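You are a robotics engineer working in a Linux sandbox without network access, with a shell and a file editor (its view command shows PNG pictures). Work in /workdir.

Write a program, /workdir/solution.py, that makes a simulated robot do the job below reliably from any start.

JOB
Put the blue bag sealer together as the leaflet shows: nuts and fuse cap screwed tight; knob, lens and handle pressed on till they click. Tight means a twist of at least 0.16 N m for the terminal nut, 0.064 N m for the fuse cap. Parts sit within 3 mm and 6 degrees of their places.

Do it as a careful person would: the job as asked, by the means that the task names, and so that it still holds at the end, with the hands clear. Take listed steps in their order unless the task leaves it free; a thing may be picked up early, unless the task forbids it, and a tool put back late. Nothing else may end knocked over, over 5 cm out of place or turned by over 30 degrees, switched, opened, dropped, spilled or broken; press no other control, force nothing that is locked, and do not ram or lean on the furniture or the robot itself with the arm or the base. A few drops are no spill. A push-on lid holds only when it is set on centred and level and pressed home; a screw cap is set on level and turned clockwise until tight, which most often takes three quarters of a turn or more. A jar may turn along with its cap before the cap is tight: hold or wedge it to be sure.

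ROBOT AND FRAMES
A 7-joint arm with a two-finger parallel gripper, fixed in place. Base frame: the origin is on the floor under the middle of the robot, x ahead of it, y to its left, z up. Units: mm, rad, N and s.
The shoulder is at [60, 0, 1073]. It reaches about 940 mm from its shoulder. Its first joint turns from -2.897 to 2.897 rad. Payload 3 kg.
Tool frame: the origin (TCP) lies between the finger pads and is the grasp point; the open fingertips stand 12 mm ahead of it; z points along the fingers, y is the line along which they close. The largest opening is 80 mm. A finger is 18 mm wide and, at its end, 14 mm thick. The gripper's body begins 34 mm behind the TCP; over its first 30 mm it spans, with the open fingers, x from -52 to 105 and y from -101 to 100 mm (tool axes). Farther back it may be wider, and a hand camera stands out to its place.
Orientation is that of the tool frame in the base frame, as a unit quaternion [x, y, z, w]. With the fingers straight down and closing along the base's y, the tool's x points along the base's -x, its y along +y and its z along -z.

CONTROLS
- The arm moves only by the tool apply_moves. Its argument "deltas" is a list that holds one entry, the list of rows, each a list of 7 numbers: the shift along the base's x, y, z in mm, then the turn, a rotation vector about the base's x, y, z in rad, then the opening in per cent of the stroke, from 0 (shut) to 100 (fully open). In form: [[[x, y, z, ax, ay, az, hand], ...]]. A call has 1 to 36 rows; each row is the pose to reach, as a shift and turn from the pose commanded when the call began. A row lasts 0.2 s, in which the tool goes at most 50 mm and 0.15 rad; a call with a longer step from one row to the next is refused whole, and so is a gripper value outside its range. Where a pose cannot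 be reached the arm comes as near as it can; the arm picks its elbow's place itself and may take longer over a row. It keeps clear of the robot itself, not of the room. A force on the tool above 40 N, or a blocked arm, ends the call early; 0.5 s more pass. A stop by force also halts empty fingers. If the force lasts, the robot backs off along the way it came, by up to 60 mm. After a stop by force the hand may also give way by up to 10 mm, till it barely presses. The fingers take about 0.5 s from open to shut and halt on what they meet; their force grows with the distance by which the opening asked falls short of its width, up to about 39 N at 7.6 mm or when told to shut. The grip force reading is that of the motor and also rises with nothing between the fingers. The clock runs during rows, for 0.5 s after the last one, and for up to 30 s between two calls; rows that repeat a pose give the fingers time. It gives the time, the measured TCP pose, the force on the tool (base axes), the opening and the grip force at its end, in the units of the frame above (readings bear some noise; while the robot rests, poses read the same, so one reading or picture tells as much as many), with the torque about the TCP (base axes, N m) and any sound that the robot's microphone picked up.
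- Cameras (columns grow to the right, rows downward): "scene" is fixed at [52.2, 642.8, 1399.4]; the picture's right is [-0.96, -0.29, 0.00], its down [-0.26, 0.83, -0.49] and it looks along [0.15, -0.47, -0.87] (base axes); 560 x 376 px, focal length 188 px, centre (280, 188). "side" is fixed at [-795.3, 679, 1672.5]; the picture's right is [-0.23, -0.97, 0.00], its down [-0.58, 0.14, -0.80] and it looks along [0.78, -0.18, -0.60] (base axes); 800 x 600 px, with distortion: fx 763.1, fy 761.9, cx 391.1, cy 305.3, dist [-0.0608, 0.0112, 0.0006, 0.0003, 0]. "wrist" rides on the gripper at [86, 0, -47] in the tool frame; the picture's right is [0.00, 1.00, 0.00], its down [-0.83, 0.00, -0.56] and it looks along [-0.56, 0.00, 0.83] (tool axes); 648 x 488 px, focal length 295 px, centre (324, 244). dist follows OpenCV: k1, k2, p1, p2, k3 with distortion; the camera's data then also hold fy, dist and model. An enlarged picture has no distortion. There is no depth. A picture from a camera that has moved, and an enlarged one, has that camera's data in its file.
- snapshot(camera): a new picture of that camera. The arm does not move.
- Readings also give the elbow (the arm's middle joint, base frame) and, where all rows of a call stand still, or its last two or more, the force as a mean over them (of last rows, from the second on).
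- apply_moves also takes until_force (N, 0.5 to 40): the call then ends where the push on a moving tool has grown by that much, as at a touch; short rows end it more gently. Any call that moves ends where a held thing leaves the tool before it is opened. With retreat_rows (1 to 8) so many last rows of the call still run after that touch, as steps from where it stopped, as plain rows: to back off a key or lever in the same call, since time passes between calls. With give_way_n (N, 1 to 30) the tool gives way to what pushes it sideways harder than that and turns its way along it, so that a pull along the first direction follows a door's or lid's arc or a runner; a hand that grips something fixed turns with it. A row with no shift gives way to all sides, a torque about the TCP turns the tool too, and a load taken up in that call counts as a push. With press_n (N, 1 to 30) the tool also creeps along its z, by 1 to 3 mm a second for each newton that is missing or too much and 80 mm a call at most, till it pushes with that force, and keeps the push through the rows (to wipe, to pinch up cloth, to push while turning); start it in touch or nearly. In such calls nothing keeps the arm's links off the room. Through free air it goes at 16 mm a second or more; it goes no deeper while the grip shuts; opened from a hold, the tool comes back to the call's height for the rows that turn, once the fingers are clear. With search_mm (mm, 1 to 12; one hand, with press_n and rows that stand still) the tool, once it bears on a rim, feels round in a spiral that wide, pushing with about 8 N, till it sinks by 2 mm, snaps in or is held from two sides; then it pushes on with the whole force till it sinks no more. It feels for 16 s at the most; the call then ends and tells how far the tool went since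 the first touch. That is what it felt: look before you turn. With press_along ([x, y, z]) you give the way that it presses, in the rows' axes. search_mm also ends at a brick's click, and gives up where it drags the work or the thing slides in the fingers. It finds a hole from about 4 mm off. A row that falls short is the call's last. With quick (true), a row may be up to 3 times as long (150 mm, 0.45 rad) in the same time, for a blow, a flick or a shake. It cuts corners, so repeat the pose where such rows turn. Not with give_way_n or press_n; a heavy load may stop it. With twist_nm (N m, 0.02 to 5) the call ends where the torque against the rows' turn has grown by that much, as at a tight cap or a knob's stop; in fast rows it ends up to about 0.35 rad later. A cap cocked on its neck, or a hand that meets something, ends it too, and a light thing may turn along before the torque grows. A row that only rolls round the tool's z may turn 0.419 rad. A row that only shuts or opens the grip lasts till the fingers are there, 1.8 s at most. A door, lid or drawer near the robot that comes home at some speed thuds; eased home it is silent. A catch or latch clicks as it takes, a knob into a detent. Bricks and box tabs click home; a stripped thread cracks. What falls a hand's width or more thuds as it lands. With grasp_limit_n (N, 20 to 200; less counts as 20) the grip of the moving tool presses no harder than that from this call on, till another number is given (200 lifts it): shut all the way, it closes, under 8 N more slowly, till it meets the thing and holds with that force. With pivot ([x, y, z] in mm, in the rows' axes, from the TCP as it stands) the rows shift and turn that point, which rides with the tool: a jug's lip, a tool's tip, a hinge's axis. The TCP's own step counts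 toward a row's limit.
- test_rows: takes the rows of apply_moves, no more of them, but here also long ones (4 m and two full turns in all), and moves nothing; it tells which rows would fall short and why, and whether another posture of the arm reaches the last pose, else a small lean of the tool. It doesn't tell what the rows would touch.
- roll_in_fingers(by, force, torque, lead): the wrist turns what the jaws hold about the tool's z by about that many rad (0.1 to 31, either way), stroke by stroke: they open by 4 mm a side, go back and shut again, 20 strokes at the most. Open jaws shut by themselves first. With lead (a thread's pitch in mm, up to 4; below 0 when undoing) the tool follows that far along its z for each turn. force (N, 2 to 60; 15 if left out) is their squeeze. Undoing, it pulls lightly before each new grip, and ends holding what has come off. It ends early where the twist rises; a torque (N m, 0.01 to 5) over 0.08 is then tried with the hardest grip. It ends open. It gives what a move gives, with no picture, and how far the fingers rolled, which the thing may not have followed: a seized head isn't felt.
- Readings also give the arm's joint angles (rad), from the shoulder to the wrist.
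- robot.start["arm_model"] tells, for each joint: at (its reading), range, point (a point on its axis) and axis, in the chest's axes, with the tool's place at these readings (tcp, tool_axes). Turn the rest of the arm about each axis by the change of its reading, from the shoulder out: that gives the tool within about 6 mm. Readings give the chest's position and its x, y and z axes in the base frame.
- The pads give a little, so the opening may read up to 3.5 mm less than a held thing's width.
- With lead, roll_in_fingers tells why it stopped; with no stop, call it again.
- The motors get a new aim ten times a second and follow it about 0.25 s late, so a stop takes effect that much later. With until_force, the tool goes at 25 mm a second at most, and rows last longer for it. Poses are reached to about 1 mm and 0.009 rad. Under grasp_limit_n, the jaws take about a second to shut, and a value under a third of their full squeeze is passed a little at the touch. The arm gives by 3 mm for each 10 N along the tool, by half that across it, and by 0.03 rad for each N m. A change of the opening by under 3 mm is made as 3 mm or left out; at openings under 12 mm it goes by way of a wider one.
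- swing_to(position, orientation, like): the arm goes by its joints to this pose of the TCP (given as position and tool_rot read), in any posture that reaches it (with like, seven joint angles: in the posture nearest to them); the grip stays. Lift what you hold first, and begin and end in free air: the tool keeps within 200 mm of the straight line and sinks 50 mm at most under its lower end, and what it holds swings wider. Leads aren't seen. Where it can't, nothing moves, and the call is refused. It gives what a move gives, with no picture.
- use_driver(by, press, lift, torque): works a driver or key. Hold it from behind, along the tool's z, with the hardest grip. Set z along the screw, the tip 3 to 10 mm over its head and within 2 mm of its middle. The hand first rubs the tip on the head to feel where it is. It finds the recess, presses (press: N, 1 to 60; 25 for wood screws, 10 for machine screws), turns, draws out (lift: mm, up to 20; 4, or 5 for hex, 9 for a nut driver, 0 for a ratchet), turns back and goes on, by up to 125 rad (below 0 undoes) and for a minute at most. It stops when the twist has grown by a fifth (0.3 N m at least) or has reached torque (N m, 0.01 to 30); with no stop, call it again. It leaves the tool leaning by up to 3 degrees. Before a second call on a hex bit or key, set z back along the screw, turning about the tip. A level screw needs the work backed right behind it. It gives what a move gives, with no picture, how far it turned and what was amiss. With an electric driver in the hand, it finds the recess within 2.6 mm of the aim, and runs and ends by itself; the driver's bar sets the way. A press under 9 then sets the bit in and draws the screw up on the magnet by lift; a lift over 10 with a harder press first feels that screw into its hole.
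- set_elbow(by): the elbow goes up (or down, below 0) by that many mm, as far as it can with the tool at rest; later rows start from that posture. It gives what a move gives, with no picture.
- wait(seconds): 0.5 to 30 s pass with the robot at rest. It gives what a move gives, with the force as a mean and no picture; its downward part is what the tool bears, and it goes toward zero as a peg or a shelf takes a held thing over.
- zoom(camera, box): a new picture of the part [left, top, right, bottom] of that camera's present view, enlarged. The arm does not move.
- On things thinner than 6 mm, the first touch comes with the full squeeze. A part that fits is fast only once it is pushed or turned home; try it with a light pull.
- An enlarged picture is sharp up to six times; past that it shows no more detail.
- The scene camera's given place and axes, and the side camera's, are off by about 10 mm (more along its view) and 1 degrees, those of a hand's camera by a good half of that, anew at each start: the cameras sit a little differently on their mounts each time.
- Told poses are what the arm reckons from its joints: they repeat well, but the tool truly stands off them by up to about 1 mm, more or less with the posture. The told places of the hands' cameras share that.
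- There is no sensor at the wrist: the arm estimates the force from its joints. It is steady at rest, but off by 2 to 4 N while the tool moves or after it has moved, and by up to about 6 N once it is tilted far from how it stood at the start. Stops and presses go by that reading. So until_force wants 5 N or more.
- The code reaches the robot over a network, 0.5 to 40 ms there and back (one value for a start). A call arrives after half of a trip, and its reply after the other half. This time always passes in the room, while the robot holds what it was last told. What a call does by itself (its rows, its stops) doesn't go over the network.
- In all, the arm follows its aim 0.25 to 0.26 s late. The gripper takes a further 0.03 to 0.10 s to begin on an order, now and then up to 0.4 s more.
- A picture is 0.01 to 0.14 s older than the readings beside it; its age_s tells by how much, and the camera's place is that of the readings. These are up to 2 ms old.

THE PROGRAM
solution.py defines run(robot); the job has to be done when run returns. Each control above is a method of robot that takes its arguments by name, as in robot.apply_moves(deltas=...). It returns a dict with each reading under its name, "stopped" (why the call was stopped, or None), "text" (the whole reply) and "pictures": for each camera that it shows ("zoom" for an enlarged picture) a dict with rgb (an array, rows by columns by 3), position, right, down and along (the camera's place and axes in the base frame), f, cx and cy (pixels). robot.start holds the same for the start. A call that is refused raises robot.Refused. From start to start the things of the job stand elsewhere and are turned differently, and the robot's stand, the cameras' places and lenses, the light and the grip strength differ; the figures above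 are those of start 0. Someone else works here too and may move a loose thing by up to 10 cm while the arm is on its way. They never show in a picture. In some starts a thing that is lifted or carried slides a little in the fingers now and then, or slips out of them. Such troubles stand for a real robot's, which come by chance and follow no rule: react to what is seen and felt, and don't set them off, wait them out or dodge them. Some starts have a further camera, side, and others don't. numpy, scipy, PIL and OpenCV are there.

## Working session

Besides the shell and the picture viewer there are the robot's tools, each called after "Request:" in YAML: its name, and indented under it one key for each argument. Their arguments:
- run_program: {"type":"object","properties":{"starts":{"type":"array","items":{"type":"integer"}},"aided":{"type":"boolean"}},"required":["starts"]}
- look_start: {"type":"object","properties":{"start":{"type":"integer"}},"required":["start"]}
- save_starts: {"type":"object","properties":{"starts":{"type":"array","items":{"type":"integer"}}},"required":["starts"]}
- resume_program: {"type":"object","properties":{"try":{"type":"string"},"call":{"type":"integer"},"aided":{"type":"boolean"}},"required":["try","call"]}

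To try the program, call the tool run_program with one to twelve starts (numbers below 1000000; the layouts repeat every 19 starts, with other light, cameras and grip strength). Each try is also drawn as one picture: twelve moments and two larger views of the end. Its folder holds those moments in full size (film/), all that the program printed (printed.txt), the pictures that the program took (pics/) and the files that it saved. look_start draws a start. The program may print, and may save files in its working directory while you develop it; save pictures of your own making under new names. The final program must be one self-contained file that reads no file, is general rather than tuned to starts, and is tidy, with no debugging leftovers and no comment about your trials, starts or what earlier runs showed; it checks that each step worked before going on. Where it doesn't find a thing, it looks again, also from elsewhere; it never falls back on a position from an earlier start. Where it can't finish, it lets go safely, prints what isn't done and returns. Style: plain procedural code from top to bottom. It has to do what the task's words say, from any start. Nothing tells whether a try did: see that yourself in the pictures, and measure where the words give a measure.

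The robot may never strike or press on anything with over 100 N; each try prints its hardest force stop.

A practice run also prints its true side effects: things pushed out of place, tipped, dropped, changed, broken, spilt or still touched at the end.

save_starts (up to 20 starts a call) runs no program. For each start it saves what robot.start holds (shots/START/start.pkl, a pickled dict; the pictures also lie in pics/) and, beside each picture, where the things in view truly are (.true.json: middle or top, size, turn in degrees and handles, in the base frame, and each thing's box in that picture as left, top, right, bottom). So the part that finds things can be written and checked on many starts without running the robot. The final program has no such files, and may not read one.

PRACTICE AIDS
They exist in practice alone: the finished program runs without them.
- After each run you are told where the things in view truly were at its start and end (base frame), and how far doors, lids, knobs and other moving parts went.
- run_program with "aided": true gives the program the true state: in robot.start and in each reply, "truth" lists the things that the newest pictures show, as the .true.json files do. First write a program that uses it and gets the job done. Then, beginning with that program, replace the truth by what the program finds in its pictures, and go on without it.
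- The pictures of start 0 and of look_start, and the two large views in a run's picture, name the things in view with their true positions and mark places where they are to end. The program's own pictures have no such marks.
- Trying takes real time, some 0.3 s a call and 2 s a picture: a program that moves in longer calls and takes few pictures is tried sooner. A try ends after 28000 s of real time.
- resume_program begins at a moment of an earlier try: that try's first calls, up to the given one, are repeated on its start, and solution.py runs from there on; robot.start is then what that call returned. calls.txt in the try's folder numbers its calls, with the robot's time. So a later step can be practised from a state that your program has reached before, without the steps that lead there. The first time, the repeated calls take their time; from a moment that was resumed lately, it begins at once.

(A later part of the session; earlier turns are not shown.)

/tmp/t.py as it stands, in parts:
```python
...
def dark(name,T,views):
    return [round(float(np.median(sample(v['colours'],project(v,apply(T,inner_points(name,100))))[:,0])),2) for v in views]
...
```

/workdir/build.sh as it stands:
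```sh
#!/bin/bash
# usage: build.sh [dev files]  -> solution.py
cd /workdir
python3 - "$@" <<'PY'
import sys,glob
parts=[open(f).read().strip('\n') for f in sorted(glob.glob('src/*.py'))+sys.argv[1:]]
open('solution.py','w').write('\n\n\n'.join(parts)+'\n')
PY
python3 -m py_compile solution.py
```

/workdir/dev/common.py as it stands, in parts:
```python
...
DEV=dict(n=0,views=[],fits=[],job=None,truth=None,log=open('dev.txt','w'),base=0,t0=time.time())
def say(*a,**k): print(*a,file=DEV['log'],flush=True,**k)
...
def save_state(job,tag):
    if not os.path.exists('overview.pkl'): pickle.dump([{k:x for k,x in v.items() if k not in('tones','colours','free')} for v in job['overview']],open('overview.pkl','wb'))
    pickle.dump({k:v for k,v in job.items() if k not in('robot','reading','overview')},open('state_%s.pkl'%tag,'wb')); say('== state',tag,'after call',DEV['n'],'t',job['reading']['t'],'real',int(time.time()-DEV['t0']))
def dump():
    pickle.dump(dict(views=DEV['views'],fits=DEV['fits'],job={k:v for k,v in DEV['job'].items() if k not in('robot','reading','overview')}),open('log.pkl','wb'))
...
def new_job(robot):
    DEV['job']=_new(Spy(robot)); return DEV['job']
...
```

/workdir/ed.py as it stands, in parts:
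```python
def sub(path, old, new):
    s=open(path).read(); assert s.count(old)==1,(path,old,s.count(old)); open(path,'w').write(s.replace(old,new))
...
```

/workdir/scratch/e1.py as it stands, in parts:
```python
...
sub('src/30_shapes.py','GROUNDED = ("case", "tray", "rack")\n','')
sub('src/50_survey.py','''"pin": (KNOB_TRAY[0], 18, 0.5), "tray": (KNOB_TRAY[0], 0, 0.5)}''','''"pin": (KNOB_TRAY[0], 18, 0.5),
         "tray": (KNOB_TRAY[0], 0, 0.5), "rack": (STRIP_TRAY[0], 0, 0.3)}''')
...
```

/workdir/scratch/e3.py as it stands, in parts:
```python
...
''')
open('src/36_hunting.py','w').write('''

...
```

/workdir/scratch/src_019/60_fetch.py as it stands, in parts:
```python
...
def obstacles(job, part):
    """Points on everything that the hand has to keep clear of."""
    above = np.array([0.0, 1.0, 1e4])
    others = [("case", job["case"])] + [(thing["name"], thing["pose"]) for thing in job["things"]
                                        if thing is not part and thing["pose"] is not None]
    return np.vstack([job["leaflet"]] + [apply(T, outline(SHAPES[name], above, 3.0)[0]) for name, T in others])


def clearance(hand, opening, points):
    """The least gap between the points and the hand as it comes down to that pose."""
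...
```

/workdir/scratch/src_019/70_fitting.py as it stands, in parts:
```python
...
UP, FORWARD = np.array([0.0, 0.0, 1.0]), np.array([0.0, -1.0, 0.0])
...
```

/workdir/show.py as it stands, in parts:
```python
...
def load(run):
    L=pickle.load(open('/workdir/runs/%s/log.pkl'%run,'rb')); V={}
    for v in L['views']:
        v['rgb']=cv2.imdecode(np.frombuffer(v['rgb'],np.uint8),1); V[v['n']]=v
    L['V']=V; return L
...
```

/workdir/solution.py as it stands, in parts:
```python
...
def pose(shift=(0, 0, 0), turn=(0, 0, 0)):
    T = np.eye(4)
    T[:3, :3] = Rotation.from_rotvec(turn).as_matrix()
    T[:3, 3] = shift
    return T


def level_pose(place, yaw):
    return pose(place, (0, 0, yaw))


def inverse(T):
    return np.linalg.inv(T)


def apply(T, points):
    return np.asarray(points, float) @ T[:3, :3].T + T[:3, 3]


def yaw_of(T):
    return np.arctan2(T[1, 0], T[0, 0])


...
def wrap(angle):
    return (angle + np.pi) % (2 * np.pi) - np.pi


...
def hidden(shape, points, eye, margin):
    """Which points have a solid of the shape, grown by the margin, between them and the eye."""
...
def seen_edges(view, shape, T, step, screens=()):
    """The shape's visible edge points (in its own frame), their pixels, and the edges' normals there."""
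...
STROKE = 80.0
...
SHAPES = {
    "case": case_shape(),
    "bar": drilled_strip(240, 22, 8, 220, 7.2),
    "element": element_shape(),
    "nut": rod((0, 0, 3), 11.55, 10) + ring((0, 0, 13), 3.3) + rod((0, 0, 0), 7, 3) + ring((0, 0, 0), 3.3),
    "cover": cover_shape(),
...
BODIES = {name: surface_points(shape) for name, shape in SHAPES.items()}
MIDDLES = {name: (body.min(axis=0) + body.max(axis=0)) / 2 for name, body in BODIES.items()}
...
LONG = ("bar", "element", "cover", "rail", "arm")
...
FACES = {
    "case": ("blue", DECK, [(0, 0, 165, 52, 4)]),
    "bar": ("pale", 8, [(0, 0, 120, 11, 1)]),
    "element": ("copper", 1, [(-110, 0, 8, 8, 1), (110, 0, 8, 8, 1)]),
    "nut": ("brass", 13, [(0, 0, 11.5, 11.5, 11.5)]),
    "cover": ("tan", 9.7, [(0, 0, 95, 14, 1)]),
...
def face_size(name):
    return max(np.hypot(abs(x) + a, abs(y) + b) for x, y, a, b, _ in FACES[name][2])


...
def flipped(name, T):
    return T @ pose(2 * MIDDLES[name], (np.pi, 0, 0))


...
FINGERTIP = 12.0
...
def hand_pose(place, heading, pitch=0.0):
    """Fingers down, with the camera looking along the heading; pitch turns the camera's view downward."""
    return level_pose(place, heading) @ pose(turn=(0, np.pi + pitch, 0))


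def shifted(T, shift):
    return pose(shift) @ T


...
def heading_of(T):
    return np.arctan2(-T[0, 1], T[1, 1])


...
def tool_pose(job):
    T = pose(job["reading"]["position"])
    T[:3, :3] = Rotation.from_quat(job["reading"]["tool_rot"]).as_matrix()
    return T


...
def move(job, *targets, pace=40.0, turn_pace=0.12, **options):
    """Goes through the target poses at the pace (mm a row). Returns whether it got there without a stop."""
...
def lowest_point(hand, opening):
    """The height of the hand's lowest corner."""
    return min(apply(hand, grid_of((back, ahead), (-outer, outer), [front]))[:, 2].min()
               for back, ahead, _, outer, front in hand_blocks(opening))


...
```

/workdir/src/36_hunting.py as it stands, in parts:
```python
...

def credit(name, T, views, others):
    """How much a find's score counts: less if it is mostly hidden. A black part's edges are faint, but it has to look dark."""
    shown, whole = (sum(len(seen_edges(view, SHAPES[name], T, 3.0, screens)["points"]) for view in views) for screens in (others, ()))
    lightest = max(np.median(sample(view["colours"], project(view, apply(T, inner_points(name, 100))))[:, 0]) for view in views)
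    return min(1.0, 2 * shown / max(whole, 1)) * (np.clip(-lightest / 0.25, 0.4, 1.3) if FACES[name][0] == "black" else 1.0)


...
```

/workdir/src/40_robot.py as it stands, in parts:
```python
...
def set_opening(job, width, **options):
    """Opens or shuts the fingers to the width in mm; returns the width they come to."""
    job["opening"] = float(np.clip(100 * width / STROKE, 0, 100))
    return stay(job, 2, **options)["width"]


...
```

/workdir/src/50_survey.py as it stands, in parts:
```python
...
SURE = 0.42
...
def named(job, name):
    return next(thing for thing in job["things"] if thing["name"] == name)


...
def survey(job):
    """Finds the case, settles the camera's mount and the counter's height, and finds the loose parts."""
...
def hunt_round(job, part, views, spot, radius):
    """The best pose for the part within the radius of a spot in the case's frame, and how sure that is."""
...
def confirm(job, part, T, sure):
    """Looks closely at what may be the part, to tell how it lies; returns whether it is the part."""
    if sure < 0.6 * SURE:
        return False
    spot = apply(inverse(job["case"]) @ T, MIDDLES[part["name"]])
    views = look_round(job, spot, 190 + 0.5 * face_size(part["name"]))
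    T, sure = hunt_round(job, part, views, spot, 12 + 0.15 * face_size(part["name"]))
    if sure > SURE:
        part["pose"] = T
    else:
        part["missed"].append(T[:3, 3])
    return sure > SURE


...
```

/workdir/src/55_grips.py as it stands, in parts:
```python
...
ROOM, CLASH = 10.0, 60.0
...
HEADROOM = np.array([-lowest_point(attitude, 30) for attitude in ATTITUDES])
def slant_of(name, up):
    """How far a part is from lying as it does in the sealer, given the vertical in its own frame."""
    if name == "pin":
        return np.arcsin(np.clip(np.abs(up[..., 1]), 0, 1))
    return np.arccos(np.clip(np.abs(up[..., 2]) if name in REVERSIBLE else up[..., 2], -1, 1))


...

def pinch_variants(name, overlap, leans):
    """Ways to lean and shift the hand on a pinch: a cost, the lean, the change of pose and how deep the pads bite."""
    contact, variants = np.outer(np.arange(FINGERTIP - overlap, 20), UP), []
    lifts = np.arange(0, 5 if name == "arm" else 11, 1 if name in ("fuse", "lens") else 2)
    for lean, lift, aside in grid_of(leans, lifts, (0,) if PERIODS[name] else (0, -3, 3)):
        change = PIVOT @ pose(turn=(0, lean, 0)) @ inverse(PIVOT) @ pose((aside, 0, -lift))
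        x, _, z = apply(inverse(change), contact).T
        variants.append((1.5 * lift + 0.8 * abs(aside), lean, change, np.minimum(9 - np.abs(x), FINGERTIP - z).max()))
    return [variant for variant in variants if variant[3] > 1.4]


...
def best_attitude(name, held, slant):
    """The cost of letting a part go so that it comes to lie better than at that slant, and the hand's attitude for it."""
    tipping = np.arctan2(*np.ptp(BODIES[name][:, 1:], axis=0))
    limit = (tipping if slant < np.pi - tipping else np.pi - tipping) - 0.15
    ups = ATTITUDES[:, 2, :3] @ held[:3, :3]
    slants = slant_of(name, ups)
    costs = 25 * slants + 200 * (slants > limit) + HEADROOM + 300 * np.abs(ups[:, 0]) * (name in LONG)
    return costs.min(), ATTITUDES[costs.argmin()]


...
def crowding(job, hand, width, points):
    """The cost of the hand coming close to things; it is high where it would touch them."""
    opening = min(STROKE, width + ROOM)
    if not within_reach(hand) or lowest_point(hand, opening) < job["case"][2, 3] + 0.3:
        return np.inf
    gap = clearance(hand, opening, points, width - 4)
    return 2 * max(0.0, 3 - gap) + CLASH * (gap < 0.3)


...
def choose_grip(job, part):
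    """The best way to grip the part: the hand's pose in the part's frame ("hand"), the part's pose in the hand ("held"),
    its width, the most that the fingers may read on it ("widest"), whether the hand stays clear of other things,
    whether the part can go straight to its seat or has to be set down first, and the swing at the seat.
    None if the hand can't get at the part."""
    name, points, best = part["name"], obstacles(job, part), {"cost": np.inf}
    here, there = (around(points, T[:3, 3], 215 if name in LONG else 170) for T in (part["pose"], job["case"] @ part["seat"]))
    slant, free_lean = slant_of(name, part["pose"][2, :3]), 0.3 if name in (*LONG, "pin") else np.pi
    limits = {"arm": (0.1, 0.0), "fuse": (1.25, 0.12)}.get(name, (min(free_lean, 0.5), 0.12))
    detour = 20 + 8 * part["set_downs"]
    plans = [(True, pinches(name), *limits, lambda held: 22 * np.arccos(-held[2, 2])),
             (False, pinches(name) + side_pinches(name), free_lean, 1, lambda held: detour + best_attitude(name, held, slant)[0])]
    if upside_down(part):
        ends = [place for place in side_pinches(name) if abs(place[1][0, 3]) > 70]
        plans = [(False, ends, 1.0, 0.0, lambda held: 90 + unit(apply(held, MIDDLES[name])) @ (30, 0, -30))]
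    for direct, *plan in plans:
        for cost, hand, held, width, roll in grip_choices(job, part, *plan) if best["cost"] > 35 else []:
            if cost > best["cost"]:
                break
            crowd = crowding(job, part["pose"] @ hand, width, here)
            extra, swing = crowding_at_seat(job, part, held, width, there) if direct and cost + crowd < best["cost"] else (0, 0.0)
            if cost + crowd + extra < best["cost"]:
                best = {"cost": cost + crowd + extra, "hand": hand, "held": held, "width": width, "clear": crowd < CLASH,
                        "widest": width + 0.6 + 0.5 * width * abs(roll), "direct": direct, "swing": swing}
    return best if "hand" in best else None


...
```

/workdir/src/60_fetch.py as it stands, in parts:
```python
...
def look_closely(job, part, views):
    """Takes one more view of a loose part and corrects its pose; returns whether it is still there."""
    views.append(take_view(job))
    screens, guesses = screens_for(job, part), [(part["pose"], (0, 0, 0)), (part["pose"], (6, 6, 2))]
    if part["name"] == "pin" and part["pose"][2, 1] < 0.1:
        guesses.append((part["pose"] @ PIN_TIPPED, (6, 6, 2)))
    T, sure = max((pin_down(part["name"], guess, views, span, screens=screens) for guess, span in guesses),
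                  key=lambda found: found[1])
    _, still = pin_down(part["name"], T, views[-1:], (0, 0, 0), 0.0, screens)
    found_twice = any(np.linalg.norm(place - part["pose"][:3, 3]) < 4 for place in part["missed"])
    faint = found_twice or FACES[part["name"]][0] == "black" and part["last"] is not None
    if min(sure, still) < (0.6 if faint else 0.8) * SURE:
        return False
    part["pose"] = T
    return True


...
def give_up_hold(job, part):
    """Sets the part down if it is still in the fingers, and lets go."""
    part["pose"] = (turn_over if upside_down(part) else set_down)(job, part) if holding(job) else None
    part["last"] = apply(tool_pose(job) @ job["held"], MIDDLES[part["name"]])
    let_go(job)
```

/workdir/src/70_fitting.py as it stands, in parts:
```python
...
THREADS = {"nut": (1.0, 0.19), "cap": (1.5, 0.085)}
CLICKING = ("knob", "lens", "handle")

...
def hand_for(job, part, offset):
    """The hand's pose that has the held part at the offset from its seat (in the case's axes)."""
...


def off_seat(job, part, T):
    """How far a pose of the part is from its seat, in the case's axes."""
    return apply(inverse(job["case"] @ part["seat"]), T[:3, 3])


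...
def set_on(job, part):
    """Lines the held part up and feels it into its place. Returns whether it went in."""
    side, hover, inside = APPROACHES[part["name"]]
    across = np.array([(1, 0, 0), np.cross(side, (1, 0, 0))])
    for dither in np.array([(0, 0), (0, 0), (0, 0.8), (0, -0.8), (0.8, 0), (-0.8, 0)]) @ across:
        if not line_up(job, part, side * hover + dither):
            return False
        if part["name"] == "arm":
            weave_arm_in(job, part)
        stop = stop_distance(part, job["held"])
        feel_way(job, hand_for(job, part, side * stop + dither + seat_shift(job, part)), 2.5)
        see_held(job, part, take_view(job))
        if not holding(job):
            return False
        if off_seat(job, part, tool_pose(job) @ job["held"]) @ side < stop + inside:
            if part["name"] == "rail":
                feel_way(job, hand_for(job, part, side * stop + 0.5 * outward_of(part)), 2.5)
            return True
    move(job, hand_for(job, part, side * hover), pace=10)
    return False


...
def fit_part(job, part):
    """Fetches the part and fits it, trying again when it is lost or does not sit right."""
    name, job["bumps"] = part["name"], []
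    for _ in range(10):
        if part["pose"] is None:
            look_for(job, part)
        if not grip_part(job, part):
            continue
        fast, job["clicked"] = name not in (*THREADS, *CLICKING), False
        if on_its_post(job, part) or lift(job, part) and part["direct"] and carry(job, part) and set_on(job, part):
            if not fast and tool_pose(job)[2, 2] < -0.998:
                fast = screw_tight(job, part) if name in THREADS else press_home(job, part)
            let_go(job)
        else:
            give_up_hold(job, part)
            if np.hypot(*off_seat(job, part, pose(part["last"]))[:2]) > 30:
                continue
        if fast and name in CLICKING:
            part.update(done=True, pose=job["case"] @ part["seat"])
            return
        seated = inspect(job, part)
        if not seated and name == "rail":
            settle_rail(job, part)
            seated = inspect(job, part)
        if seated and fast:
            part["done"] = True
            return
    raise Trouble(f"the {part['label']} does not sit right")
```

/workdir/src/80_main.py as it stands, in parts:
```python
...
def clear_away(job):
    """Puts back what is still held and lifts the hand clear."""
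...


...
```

```bash
cd /workdir; cat dev/skip.py dev/drop.py dev/res.py res.sh; grep -n "def hidden" -A28 src/20_edges.py; grep -n "def seen_edges" -A30 src/20_edges.py
```

```text
def run(robot):
    job=new_job(robot); groups=[0,0,0,0,0,0,0,1,1,2,3,4,4,4]; dead=set()
    try:
        survey(job)
        for g,part in zip(groups,job['parts']):
            if g in dead: continue
            try: fit_part(job,part)
            except Trouble as t:
                say('TROUBLE',t); print('TROUBLE',t); dead.add(g)
                if job['held'] is not None: give_up_hold(job,part)
        if job["parts"][-1]["done"]: centre_arm(job)
        clear_away(job); say('END',[p['label'] for p in job['parts'] if not p['done']],'real',int(time.time()-DEV['t0']))
    except Exception: say(traceback.format_exc())
    finally: dump()
# forced drops: opens the fingers part way along the first carry of a part
DEV.update(calls=2200,limit=2700,dropped=[],rng=None)
DROP_P=dict(bar=.4,element=.7,nut=.2,cover=.4,rail=.3,fuse=.6,cap=.7,knob=.7,lens=.6,arm=.6,pin=.8,handle=.7)
_transport=transport; _follow=follow; _holding=holding
def transport(job,part,target):
    global follow
    if DEV['rng'] is None: DEV['rng']=np.random.default_rng(int(abs(job['mount'][:3,3]).sum()*1e4))
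    if part['label'] in DEV['dropped'] or not part['direct']: return _transport(job,part,target)
    DEV['dropped'].append(part['label']); frac=DEV['rng'].uniform(.1,.95)
    if DEV['rng'].uniform()>DROP_P[part['name']]: return _transport(job,part,target)
    poses=[]
    def note(job,leg,**k): poses.extend(leg[:-1]); return True
    follow=note
    try: _transport(job,part,target)
    finally: follow=_follow
    n=max(1,int(frac*(len(poses)-2)))
    if not follow(job,poses[:n]): return False
    job['opening']=min(100,(job['width']+14)/.8); follow(job,poses[n:n+2])
    set_opening(job,0); say('  !! DROP',part['label'],'at',apply(inverse(job['case']),tool_pose(job)[:3,3]),'call',DEV['n']); save_state(job,'d%d'%len(DEV['dropped'])); return False

def run(robot):
    job=resume(robot,'028_start109/state_d4.pkl',228); DEV.update(calls=228+900,limit=1500)
    k=0
    for l in open('/workdir/runs/028_start109/dev.txt'):
        m=re.match(r'== state (\S+) after',l)
        if m and m[1].isdigit(): k=int(m[1])
        if m and m[1]=='d4': break
    try:
        if job['held'] is not None: give_up_hold(job,job['parts'][k])
        for part in job['parts'][k:k+1]: fit_part(job,part)
        if job['parts'][-1]['done']: centre_arm(job)
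        print('DONE')
    except Trouble as t: say('TROUBLE',t); print('TROUBLE',t)
    except Exception: say(traceback.format_exc()); raise
    finally: dump()
#!/bin/bash
# usage: res.sh RUN_DIR STATE [number of parts]  -> builds a resume program, prints the call
cd /workdir; call=$(grep "== state $2 after" runs/$1/dev.txt | awk '{print $6}')
cat > dev/res.py <<F

def run(robot):
    job=resume(robot,'$1/state_$2.pkl',$call); DEV.update(calls=$call+900,limit=1500)
    k=0
    for l in open('/workdir/runs/$1/dev.txt'):
        m=re.match(r'== state (\S+) after',l)
        if m and m[1].isdigit(): k=int(m[1])
        if m and m[1]=='$2': break
    try:
        if job['held'] is not None: give_up_hold(job,job['parts'][k])
        for part in job['parts'][k:k+${3:-1}]: fit_part(job,part)
        if job['parts'][-1]['done']: centre_arm(job)
        print('DONE')
    except Trouble as t: say('TROUBLE',t); print('TROUBLE',t)
    except Exception: say(traceback.format_exc()); raise
    finally: dump()
F
./build.sh dev/common.py dev/res.py; echo call $call
99:def hidden(shape, points, eye, margin):
100-    """Which points have a solid of the shape, grown by the margin, between them and the eye."""
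101-    rays = eye - points
102-    rays = np.where(np.abs(rays) < 1e-9, 1e-9, rays)
103-    covered = np.zeros(len(points), bool)
104-    for kind, start, *rest in shape:
105-        if kind == "box":
106-            a, b = (start - margin - points) / rays, (rest[0] + margin - points) / rays
107-            near, far = np.minimum(a, b).max(axis=1), np.maximum(a, b).min(axis=1)
108-        elif kind == "rod":
109-            radius, length, axis = rest
110-            across = [(axis + 1) % 3, (axis + 2) % 3]
111-            offset, ray = (points - start)[:, across], rays[:, across]
112-            square, mixed = (ray ** 2).sum(axis=1), (offset * ray).sum(axis=1)
113-            root = np.sqrt(np.maximum(mixed ** 2 - square * ((offset ** 2).sum(axis=1) - (radius + margin) ** 2), 0))
114-            a = (start[axis] - margin - points[:, axis]) / rays[:, axis]
115-            b = (start[axis] + length + margin - points[:, axis]) / rays[:, axis]
116-            near = np.maximum((-mixed - root) / square, np.minimum(a, b))
117-            far = np.minimum((-mixed + root) / square, np.maximum(a, b))
118-        else:
119-            continue
120-        covered |= (far > np.maximum(near, 0)) & (near < 1)
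121-    return covered
122-
123-
124-# ---------------------------------------------------------------- fitting a shape to pictures
125-# A view holds a picture ("rgb", with "tones" for edges and "colours"), its lens ("f", "centre"), the camera's
126-# pose ("camera") and the shapes that may stand in the way ("screens": pairs of shape and pose).
127-
158:def seen_edges(view, shape, T, step, screens=()):
159-    """The shape's visible edge points (in its own frame), their pixels, and the edges' normals there."""
160-    eye = view["camera"][:3, 3]
161-    own_eye = apply(inverse(T), eye)
162-    points, ways, owners = outline(shape, own_eye, step)
163-    placed = apply(T, points)
164-    pixels = project(view, placed)
165-    along = project(view, apply(T, points + 0.1 * ways)) - pixels
166-    scale = view["f"] / np.linalg.norm(placed - eye, axis=1)
167-    keep = in_picture(view, pixels) & (np.linalg.norm(along, axis=1) > 0.02 * scale)
168-    keep &= ~hidden(shape, points, own_eye, -0.12)
169-    for other, place in list(view["screens"]) + list(screens):
170-        back = inverse(place)
171-        keep &= ~hidden(other, apply(back, placed), apply(back, eye), 0.0)
172-    along = unit(along[keep])
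173-    return {"view": view, "points": points[keep], "pixels": pixels[keep], "owners": owners[keep],
174-            "normals": np.c_[-along[:, 1], along[:, 0]], "scale": scale[keep]}
175-
176-
177-def contrast_across(edges, reach):
178-    """The picture's contrast at whole-pixel offsets of -reach to reach across each edge point."""
179-    normals = edges["normals"][:, None, None, :]
180-    offsets = np.arange(-reach - 1, reach + 2)[None, :, None, None]
181-    sideways = np.array([-2.0, -1.0, 0.0, 1.0, 2.0])[None, None, :, None] * normals[..., ::-1] * (1, -1)
182-    profile = sample(edges["view"]["tones"], edges["pixels"][:, None, None, :] + offsets * normals + sideways)
183-    profile = profile.mean(axis=2)
184-    return np.linalg.norm(profile[:, 2:] - profile[:, :-2], axis=2) / 2
185-
186-
187-def edge_candidates(edges, reach):
188-    """The three most marked edges across each point: their offsets in pixels and their weights."""
```

```bash
cd /workdir && cp -r src scratch/src_0800 && cat > /tmp/e.py <<'E'
from ed import *
sub('src/55_grips.py','''def pinch_variants(''','''def rough_pinches(job, part):
    """Places to pinch a small part just as it lies, with the fingers closing along the case: the hand fits beside it so."""
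    name, places = part["name"], []
    for heading in yaw_of(job["case"]) + np.array([-1, 1]) * np.pi / 2 if name not in LONG else []:
        frame = inverse(part["pose"]) @ level_pose(apply(part["pose"], MIDDLES[name]), heading)
        x, y, z = apply(inverse(frame), BODIES[name]).T
        low, high, overlap = y[np.abs(x) < 9].min(), y[np.abs(x) < 9].max(), min(8.0, 1 - z.min())
        places.append((0, frame @ hand_pose((0, (low + high) / 2, 2 + FINGERTIP - overlap), 0), high - low, overlap))
    return [place for place in places if place[2] < STROKE - 5]


def pinch_variants(''')
sub('src/55_grips.py','''    costs = 25 * slants + 200 * (slants > limit) + HEADROOM + 300 * np.abs(ups[:, 0]) * (name in LONG)
''','''    costs = 25 * slants + 200 * (slants > limit) + HEADROOM + 300 * (np.abs(ups[:, 0]) if name in LONG else HEADROOM > 60)
''')
sub('src/55_grips.py','''    name, points, best = part["name"], obstacles(job, part), {"cost": np.inf}''','''    name, points, best = part["name"], obstacles(job, part), {"cost": np.inf, "clear": False}''')
sub('src/55_grips.py','''lambda held: detour + best_attitude(name, held, slant)[0])]
''','''lambda held: detour + best_attitude(name, held, slant)[0]),
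             (False, rough_pinches(job, part), 0.6, 0.0, lambda held: np.inf if best["clear"] else 95)]
''')
sub('src/55_grips.py','''            if cost > best["cost"]:
                break''','''            if cost >= best["cost"]:
                break''')
sub('src/60_fetch.py','''    if min(sure, still) < (0.6 if faint else 0.8) * SURE:''','''    if min(sure, still if shown_share(part["name"], T, views[-1:], screens) > 0.5 else sure) < (0.6 if faint else 0.8) * SURE:''')
sub('src/36_hunting.py','''def credit(name, T, views, others):
    """How much a find's score counts: less if it is mostly hidden. A black part's edges are faint, but it has to look dark."""
    shown, whole = (sum(len(seen_edges(view, SHAPES[name], T, 3.0, screens)["points"]) for view in views) for screens in (others, ()))
''','''def shown_share(name, T, views, others):
    """How much of the part's outline the other things leave in sight."""
    shown, whole = (sum(len(seen_edges(view, SHAPES[name], T, 3.0, screens)["points"]) for view in views) for screens in (others, ()))
    return shown / max(whole, 1)


def credit(name, T, views, others):
    """How much a find's score counts: less if it is mostly hidden. A black part's edges are faint, but it has to look dark."""
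''')
sub('src/36_hunting.py','''    return min(1.0, 2 * shown / max(whole, 1)) * (np.clip(-lightest / 0.25, 0.4, 1.3) if FACES[name][0] == "black" else 1.0)''','''    dark = np.clip(-lightest / 0.25, 0.4, 1.3) if FACES[name][0] == "black" else 1.0
    return min(1.0, 2 * shown_share(name, T, views, others)) * dark''')
sub('src/50_survey.py','''    T, sure = hunt_round(job, part, views, spot, 12 + 0.15 * face_size(part["name"]))
    if sure > SURE:
        part["pose"] = T
    else:
        part["missed"].append(T[:3, 3])
    return sure > SURE''','''    close, surer = hunt_round(job, part, views, spot, 12 + 0.15 * face_size(part["name"]))
    agreed = np.linalg.norm(close[:3, 3] - T[:3, 3]) < 2.5
    if max(surer, agreed * (0.3 * sure + 0.7 * surer)) > SURE:
        part["pose"] = close
    else:
        part["missed"].append(close[:3, 3])
    return part["pose"] is not None''')
sub('src/70_fitting.py','''        if off_seat(job, part, tool_pose(job) @ job["held"]) @ side < stop + inside:
''','''        distance = off_seat(job, part, tool_pose(job) @ job["held"]) @ side
        if part["name"] == "nut" and distance < THREAD_BEGINS - 4:
            job["held"] = flipped("nut", job["held"] @ pose(COLLAR * UP))
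            part["pose"] = tool_pose(job) @ job["held"]
            break
        if distance < stop + inside:
''')
sub('src/70_fitting.py','''    move(job, hand_for(job, part, side * hover), pace=10)
    return False''','''    move(job, shifted(tool_pose(job), job["case"][:3, :3] @ side * (hover - distance)), pace=10)
    return False''')
sub('src/70_fitting.py','''CLICKING = (''','''
# A nut stops this far over its seat until it is turned; one that slides on down is upside down, with its collar on top.
THREAD_BEGINS, COLLAR = 6.0, 3.0
CLICKING = (''')
E
./py /tmp/e.py && ./build.sh && for f in runs/04[1-5]_start*/dev.txt runs/029_start*/dev.txt; do awk '/^## /{p=$0} /set_on/{ if (p ~ /nut/) {gsub(/[\[\]]/," "); print $NF}}' $f; done | sort -n | uniq -c | head -30
cat > /tmp/g.py <<'E'
import pickle,numpy as np,time,sys
exec(open('solution.py').read())
np.set_printoptions(suppress=True,linewidth=200,precision=1)
def test(run,state,k,place,turn,which=None):
    job=pickle.load(open('runs/%s/state_%s.pkl'%(run,state),'rb')); job['held']=None
    p=job['parts'][k]; p['pose']=job['case']@pose(place,np.array(turn)/1000); t=time.time()
    r=choose_grip(job,p); h=p['pose']@r['hand']; o=min(80,r['width']+ROOM)
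    print(run,p['name'],'direct',r['direct'],'clear',r['clear'],'cost %.0f w %.1f'%(r['cost'],r['width']),'tcp',apply(inverse(job['case']),h[:3,3]),'pitch %.2f roll %.2f head %.2f gap %.1f low %.1f'%(np.arcsin(h[2,0]),np.arcsin(h[2,1]),wrap(heading_of(h)-yaw_of(job['case'])),clearance(h,o,obstacles(job,p),r['width']-4),lowest_point(h,o)-job['case'][2,3]),'%.1fs'%(time.time()-t),'arm',apply(inverse(job['case']),named(job,'arm')['pose'][:3,3]))
    c,A=best_attitude(p['name'],r['held'],slant_of(p['name'],p['pose'][2,:3])); print('    attitude cost %.0f pitch %.2f roll %.2f slant %.2f'%(c,np.arcsin(A[2,0]),np.arcsin(A[2,1]),slant_of(p['name'],(A@r['held'])[2,:3])))
test('045_start158','d3',2,(-7.2,-89.8,10.9),(-1425,-1035,-1445))
test('045_start158','d3',2,(-3.7,-74.4,10.3),(1011,-1323,1010))
test('045_start162','d8',7,(99.6,-76.5,3.0),(-2192,-63,-2192))
test('045_start165','d9',8,(60.8,-97.9,12.),(-1021,-1318,-1022))
test('045_start160','d9',8,(48,-73.9,0.6),(0,0,0))
test('045_start164','d3',2,(167.2,-65.9,13),(-3142,0,0))
E
./py /tmp/g.py
```

```text
      1 -0.5
      1 5.2
      1 5.3
      1 5.4
      1 5.5
      1 5.6
      9 5.7
     14 5.8
     14 5.9
     12 6.
     11 6.1
      4 6.2
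      6 6.3
      4 6.4
      4 6.5
      1 6.6
      1 6.8
045_start158 nut direct False clear False cost 149 w 23.0 tcp [ -5.5 -84.6  18. ] pitch -0.00 roll -0.00 head -1.89 gap -13.3 low 5.9 1.4s arm [  18.4 -108.4    0.1]
    attitude cost 31 pitch 0.95 roll 0.00 slant 0.61
045_start158 nut direct False clear False cost 129 w 23.0 tcp [ -6.9 -86.   16.3] pitch -0.53 roll 0.00 head 1.30 gap -10.8 low 1.3 1.3s arm [  18.4 -108.4    0.1]
    attitude cost 18 pitch 0.95 roll 0.00 slant 0.09
045_start162 fuse direct False clear True cost 108 w 32.1 tcp [115.5 -75.1  14.6] pitch 0.30 roll -0.00 head -1.57 gap 3.8 low 0.7 3.4s arm [ -10.7 -147.5    0.1]
    attitude cost 250 pitch -0.00 roll -0.60 slant 0.96
045_start165 cap direct False clear True cost 103 w 28.0 tcp [ 57.4 -83.6  18.5] pitch -0.24 roll -0.00 head 1.57 gap 1.0 low 4.8 0.6s arm [  17.4 -119.    -0.2]
    attitude cost 246 pitch -0.60 roll 0.00 slant 1.22
045_start160 cap direct True clear True cost 7 w 23.3 tcp [ 48.  -75.6  22.4] pitch -0.24 roll -0.00 head 1.57 gap 5.6 low 8.5 1.1s arm [  22.7 -127.8   -0.2]
    attitude cost 14 pitch -0.25 roll 0.00 slant 0.01
045_start164 nut direct False clear False cost 163 w 23.0 tcp [167.2 -66.2  15.9] pitch -0.30 roll -0.00 head 1.57 gap -1.8 low 1.5 7.0s arm [  22.7 -110.6   -0.3]
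    attitude cost 63 pitch 0.95 roll 0.00 slant 1.90
```

```bash
cd /workdir && for f in runs/04[1-5]_start*/dev.txt; do awk -v f=$f '/^## /{p=$0} /choice/{for(i=1;i<=NF;i++) if($i=="gap" && $(i+1)<-1.5) print $(i+1), substr(f,6,12), p, ($0~/REGRASP/?"R":"D")}' $f; done | awk '{k=$2" "$4" "$5" "$NF; if(!(k in m)||$1<m[k])m[k]=$1; c[k]++} END{for(k in m)print k,m[k],c[k]}' | sort
```

```text
045_start157 hinge pin D -7.4 1
045_start158 terminal nut D -6.7 1
045_start158 terminal nut R -13.2 10
045_start159 fuse D D -12.4 11
045_start161 lamp lens R -8.1 1
045_start162 fuse D D -25.9 12
045_start162 fuse R R -20.4 2
045_start163 hinge pin D -4.9 1
045_start164 terminal nut D -1.9 2
045_start165 fuse cap R -8.0 5
045_start166 back clamp D -33.3 4
045_start166 hinge pin D -9.6 7
```

```bash
cd /workdir && cat > /tmp/e.py <<'E'
from ed import *
sub('src/55_grips.py','''    return 2 * max(0.0, 3 - gap) + CLASH * (gap < 0.3)''','''    return 2 * max(0.0, 3 - gap) + CLASH * (gap < 0.3) + CLASH * (gap < -4)''')
sub('src/70_fitting.py','''    for _ in range(10):
        if part["pose"] is None:''','''    for _ in range(16):
        if part["pose"] is None:''')
E
./py /tmp/e.py && ./build.sh && ./py /tmp/g.py && cat > dev/gap.py <<'E'
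# forced drops of small parts over the gap before the case
DEV.update(calls=2200,limit=1250,dropped=[],rng=None)
_transport=transport; _follow=follow
def transport(job,part,target):
    global follow
    if part['label'] in DEV['dropped'] or not part['direct'] or not part.get('drop'): return _transport(job,part,target)
    DEV['dropped'].append(part['label']); poses=[]
    def note(job,leg,**k): poses.extend(leg[:-1]); return True
    follow=note
    try: _transport(job,part,target)
    finally: follow=_follow
    P=np.array([apply(inverse(job['case']),T[:3,3]) for T in poses]); i=int(np.argmin(np.abs(P[:,0]-DEV['rng'].uniform(-40,160))+0.01*np.arange(len(P))))
    if not follow(job,poses[:max(i,1)]): return False
    T=tool_pose(job); p=apply(inverse(job['case']),T[:3,3]); move(job,shifted(T,job['case'][:3,1]*(DEV['rng'].uniform(-85,-60)-p[1])),pace=10)
    set_opening(job,job['width']+14)
    set_opening(job,0); say('  !! DROP',part['label'],'at',apply(inverse(job['case']),tool_pose(job)[:3,3]),'call',DEV['n']); save_state(job,'d%d'%len(DEV['dropped'])); return False
def run(robot):
    job=new_job(robot)
    try:
        survey(job); DEV['rng']=np.random.default_rng(int(abs(job['mount'][:3,3]).sum()*1e4)); P=job['parts']
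        order=[[7,8,9,10],[9,7,8,10],[10,7,8,9],[7,8,10,9]][DEV['rng'].integers(4)]
        for k in order:
            P[k]['drop']=True
            try: fit_part(job,P[k]); say('  DONE',P[k]['label'],int(time.time()-DEV['t0']))
            except Trouble as t:
                say('TROUBLE',t); print('TROUBLE',t)
                if job['held'] is not None: give_up_hold(job,P[k])
        clear_away(job); say('END real',int(time.time()-DEV['t0']))
    except Exception: say(traceback.format_exc())
    finally: dump()
E
./build.sh dev/common.py dev/gap.py
```

```text
045_start158 nut direct False clear False cost 186 w 25.1 tcp [ -4.7 -81.7  23.2] pitch -0.08 roll -0.00 head 1.57 gap -2.3 low 10.4 1.3s arm [  18.4 -108.4    0.1]
    attitude cost 56 pitch -0.75 roll -0.07 slant 0.90
045_start158 nut direct False clear False cost 171 w 24.9 tcp [ -5.8 -78.8  16.7] pitch -0.16 roll -0.00 head 1.57 gap -3.2 low 3.3 1.2s arm [  18.4 -108.4    0.1]
    attitude cost 29 pitch 0.95 roll 0.00 slant 0.53
045_start162 fuse direct False clear True cost 108 w 32.1 tcp [115.5 -75.1  14.6] pitch 0.30 roll -0.00 head -1.57 gap 3.8 low 0.7 3.1s arm [ -10.7 -147.5    0.1]
    attitude cost 250 pitch -0.00 roll -0.60 slant 0.96
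045_start165 cap direct False clear True cost 103 w 28.0 tcp [ 57.4 -83.6  18.5] pitch -0.24 roll -0.00 head 1.57 gap 1.0 low 4.8 0.6s arm [  17.4 -119.    -0.2]
    attitude cost 246 pitch -0.60 roll 0.00 slant 1.22
045_start160 cap direct True clear True cost 7 w 23.3 tcp [ 48.  -75.6  22.4] pitch -0.24 roll -0.00 head 1.57 gap 5.6 low 8.5 1.0s arm [  22.7 -127.8   -0.2]
    attitude cost 14 pitch -0.25 roll 0.00 slant 0.01
045_start164 nut direct False clear False cost 163 w 23.0 tcp [167.2 -66.2  15.9] pitch -0.30 roll -0.00 head 1.57 gap -1.8 low 1.5 6.7s arm [  22.7 -110.6   -0.3]
    attitude cost 63 pitch 0.95 roll 0.00 slant 1.90
```

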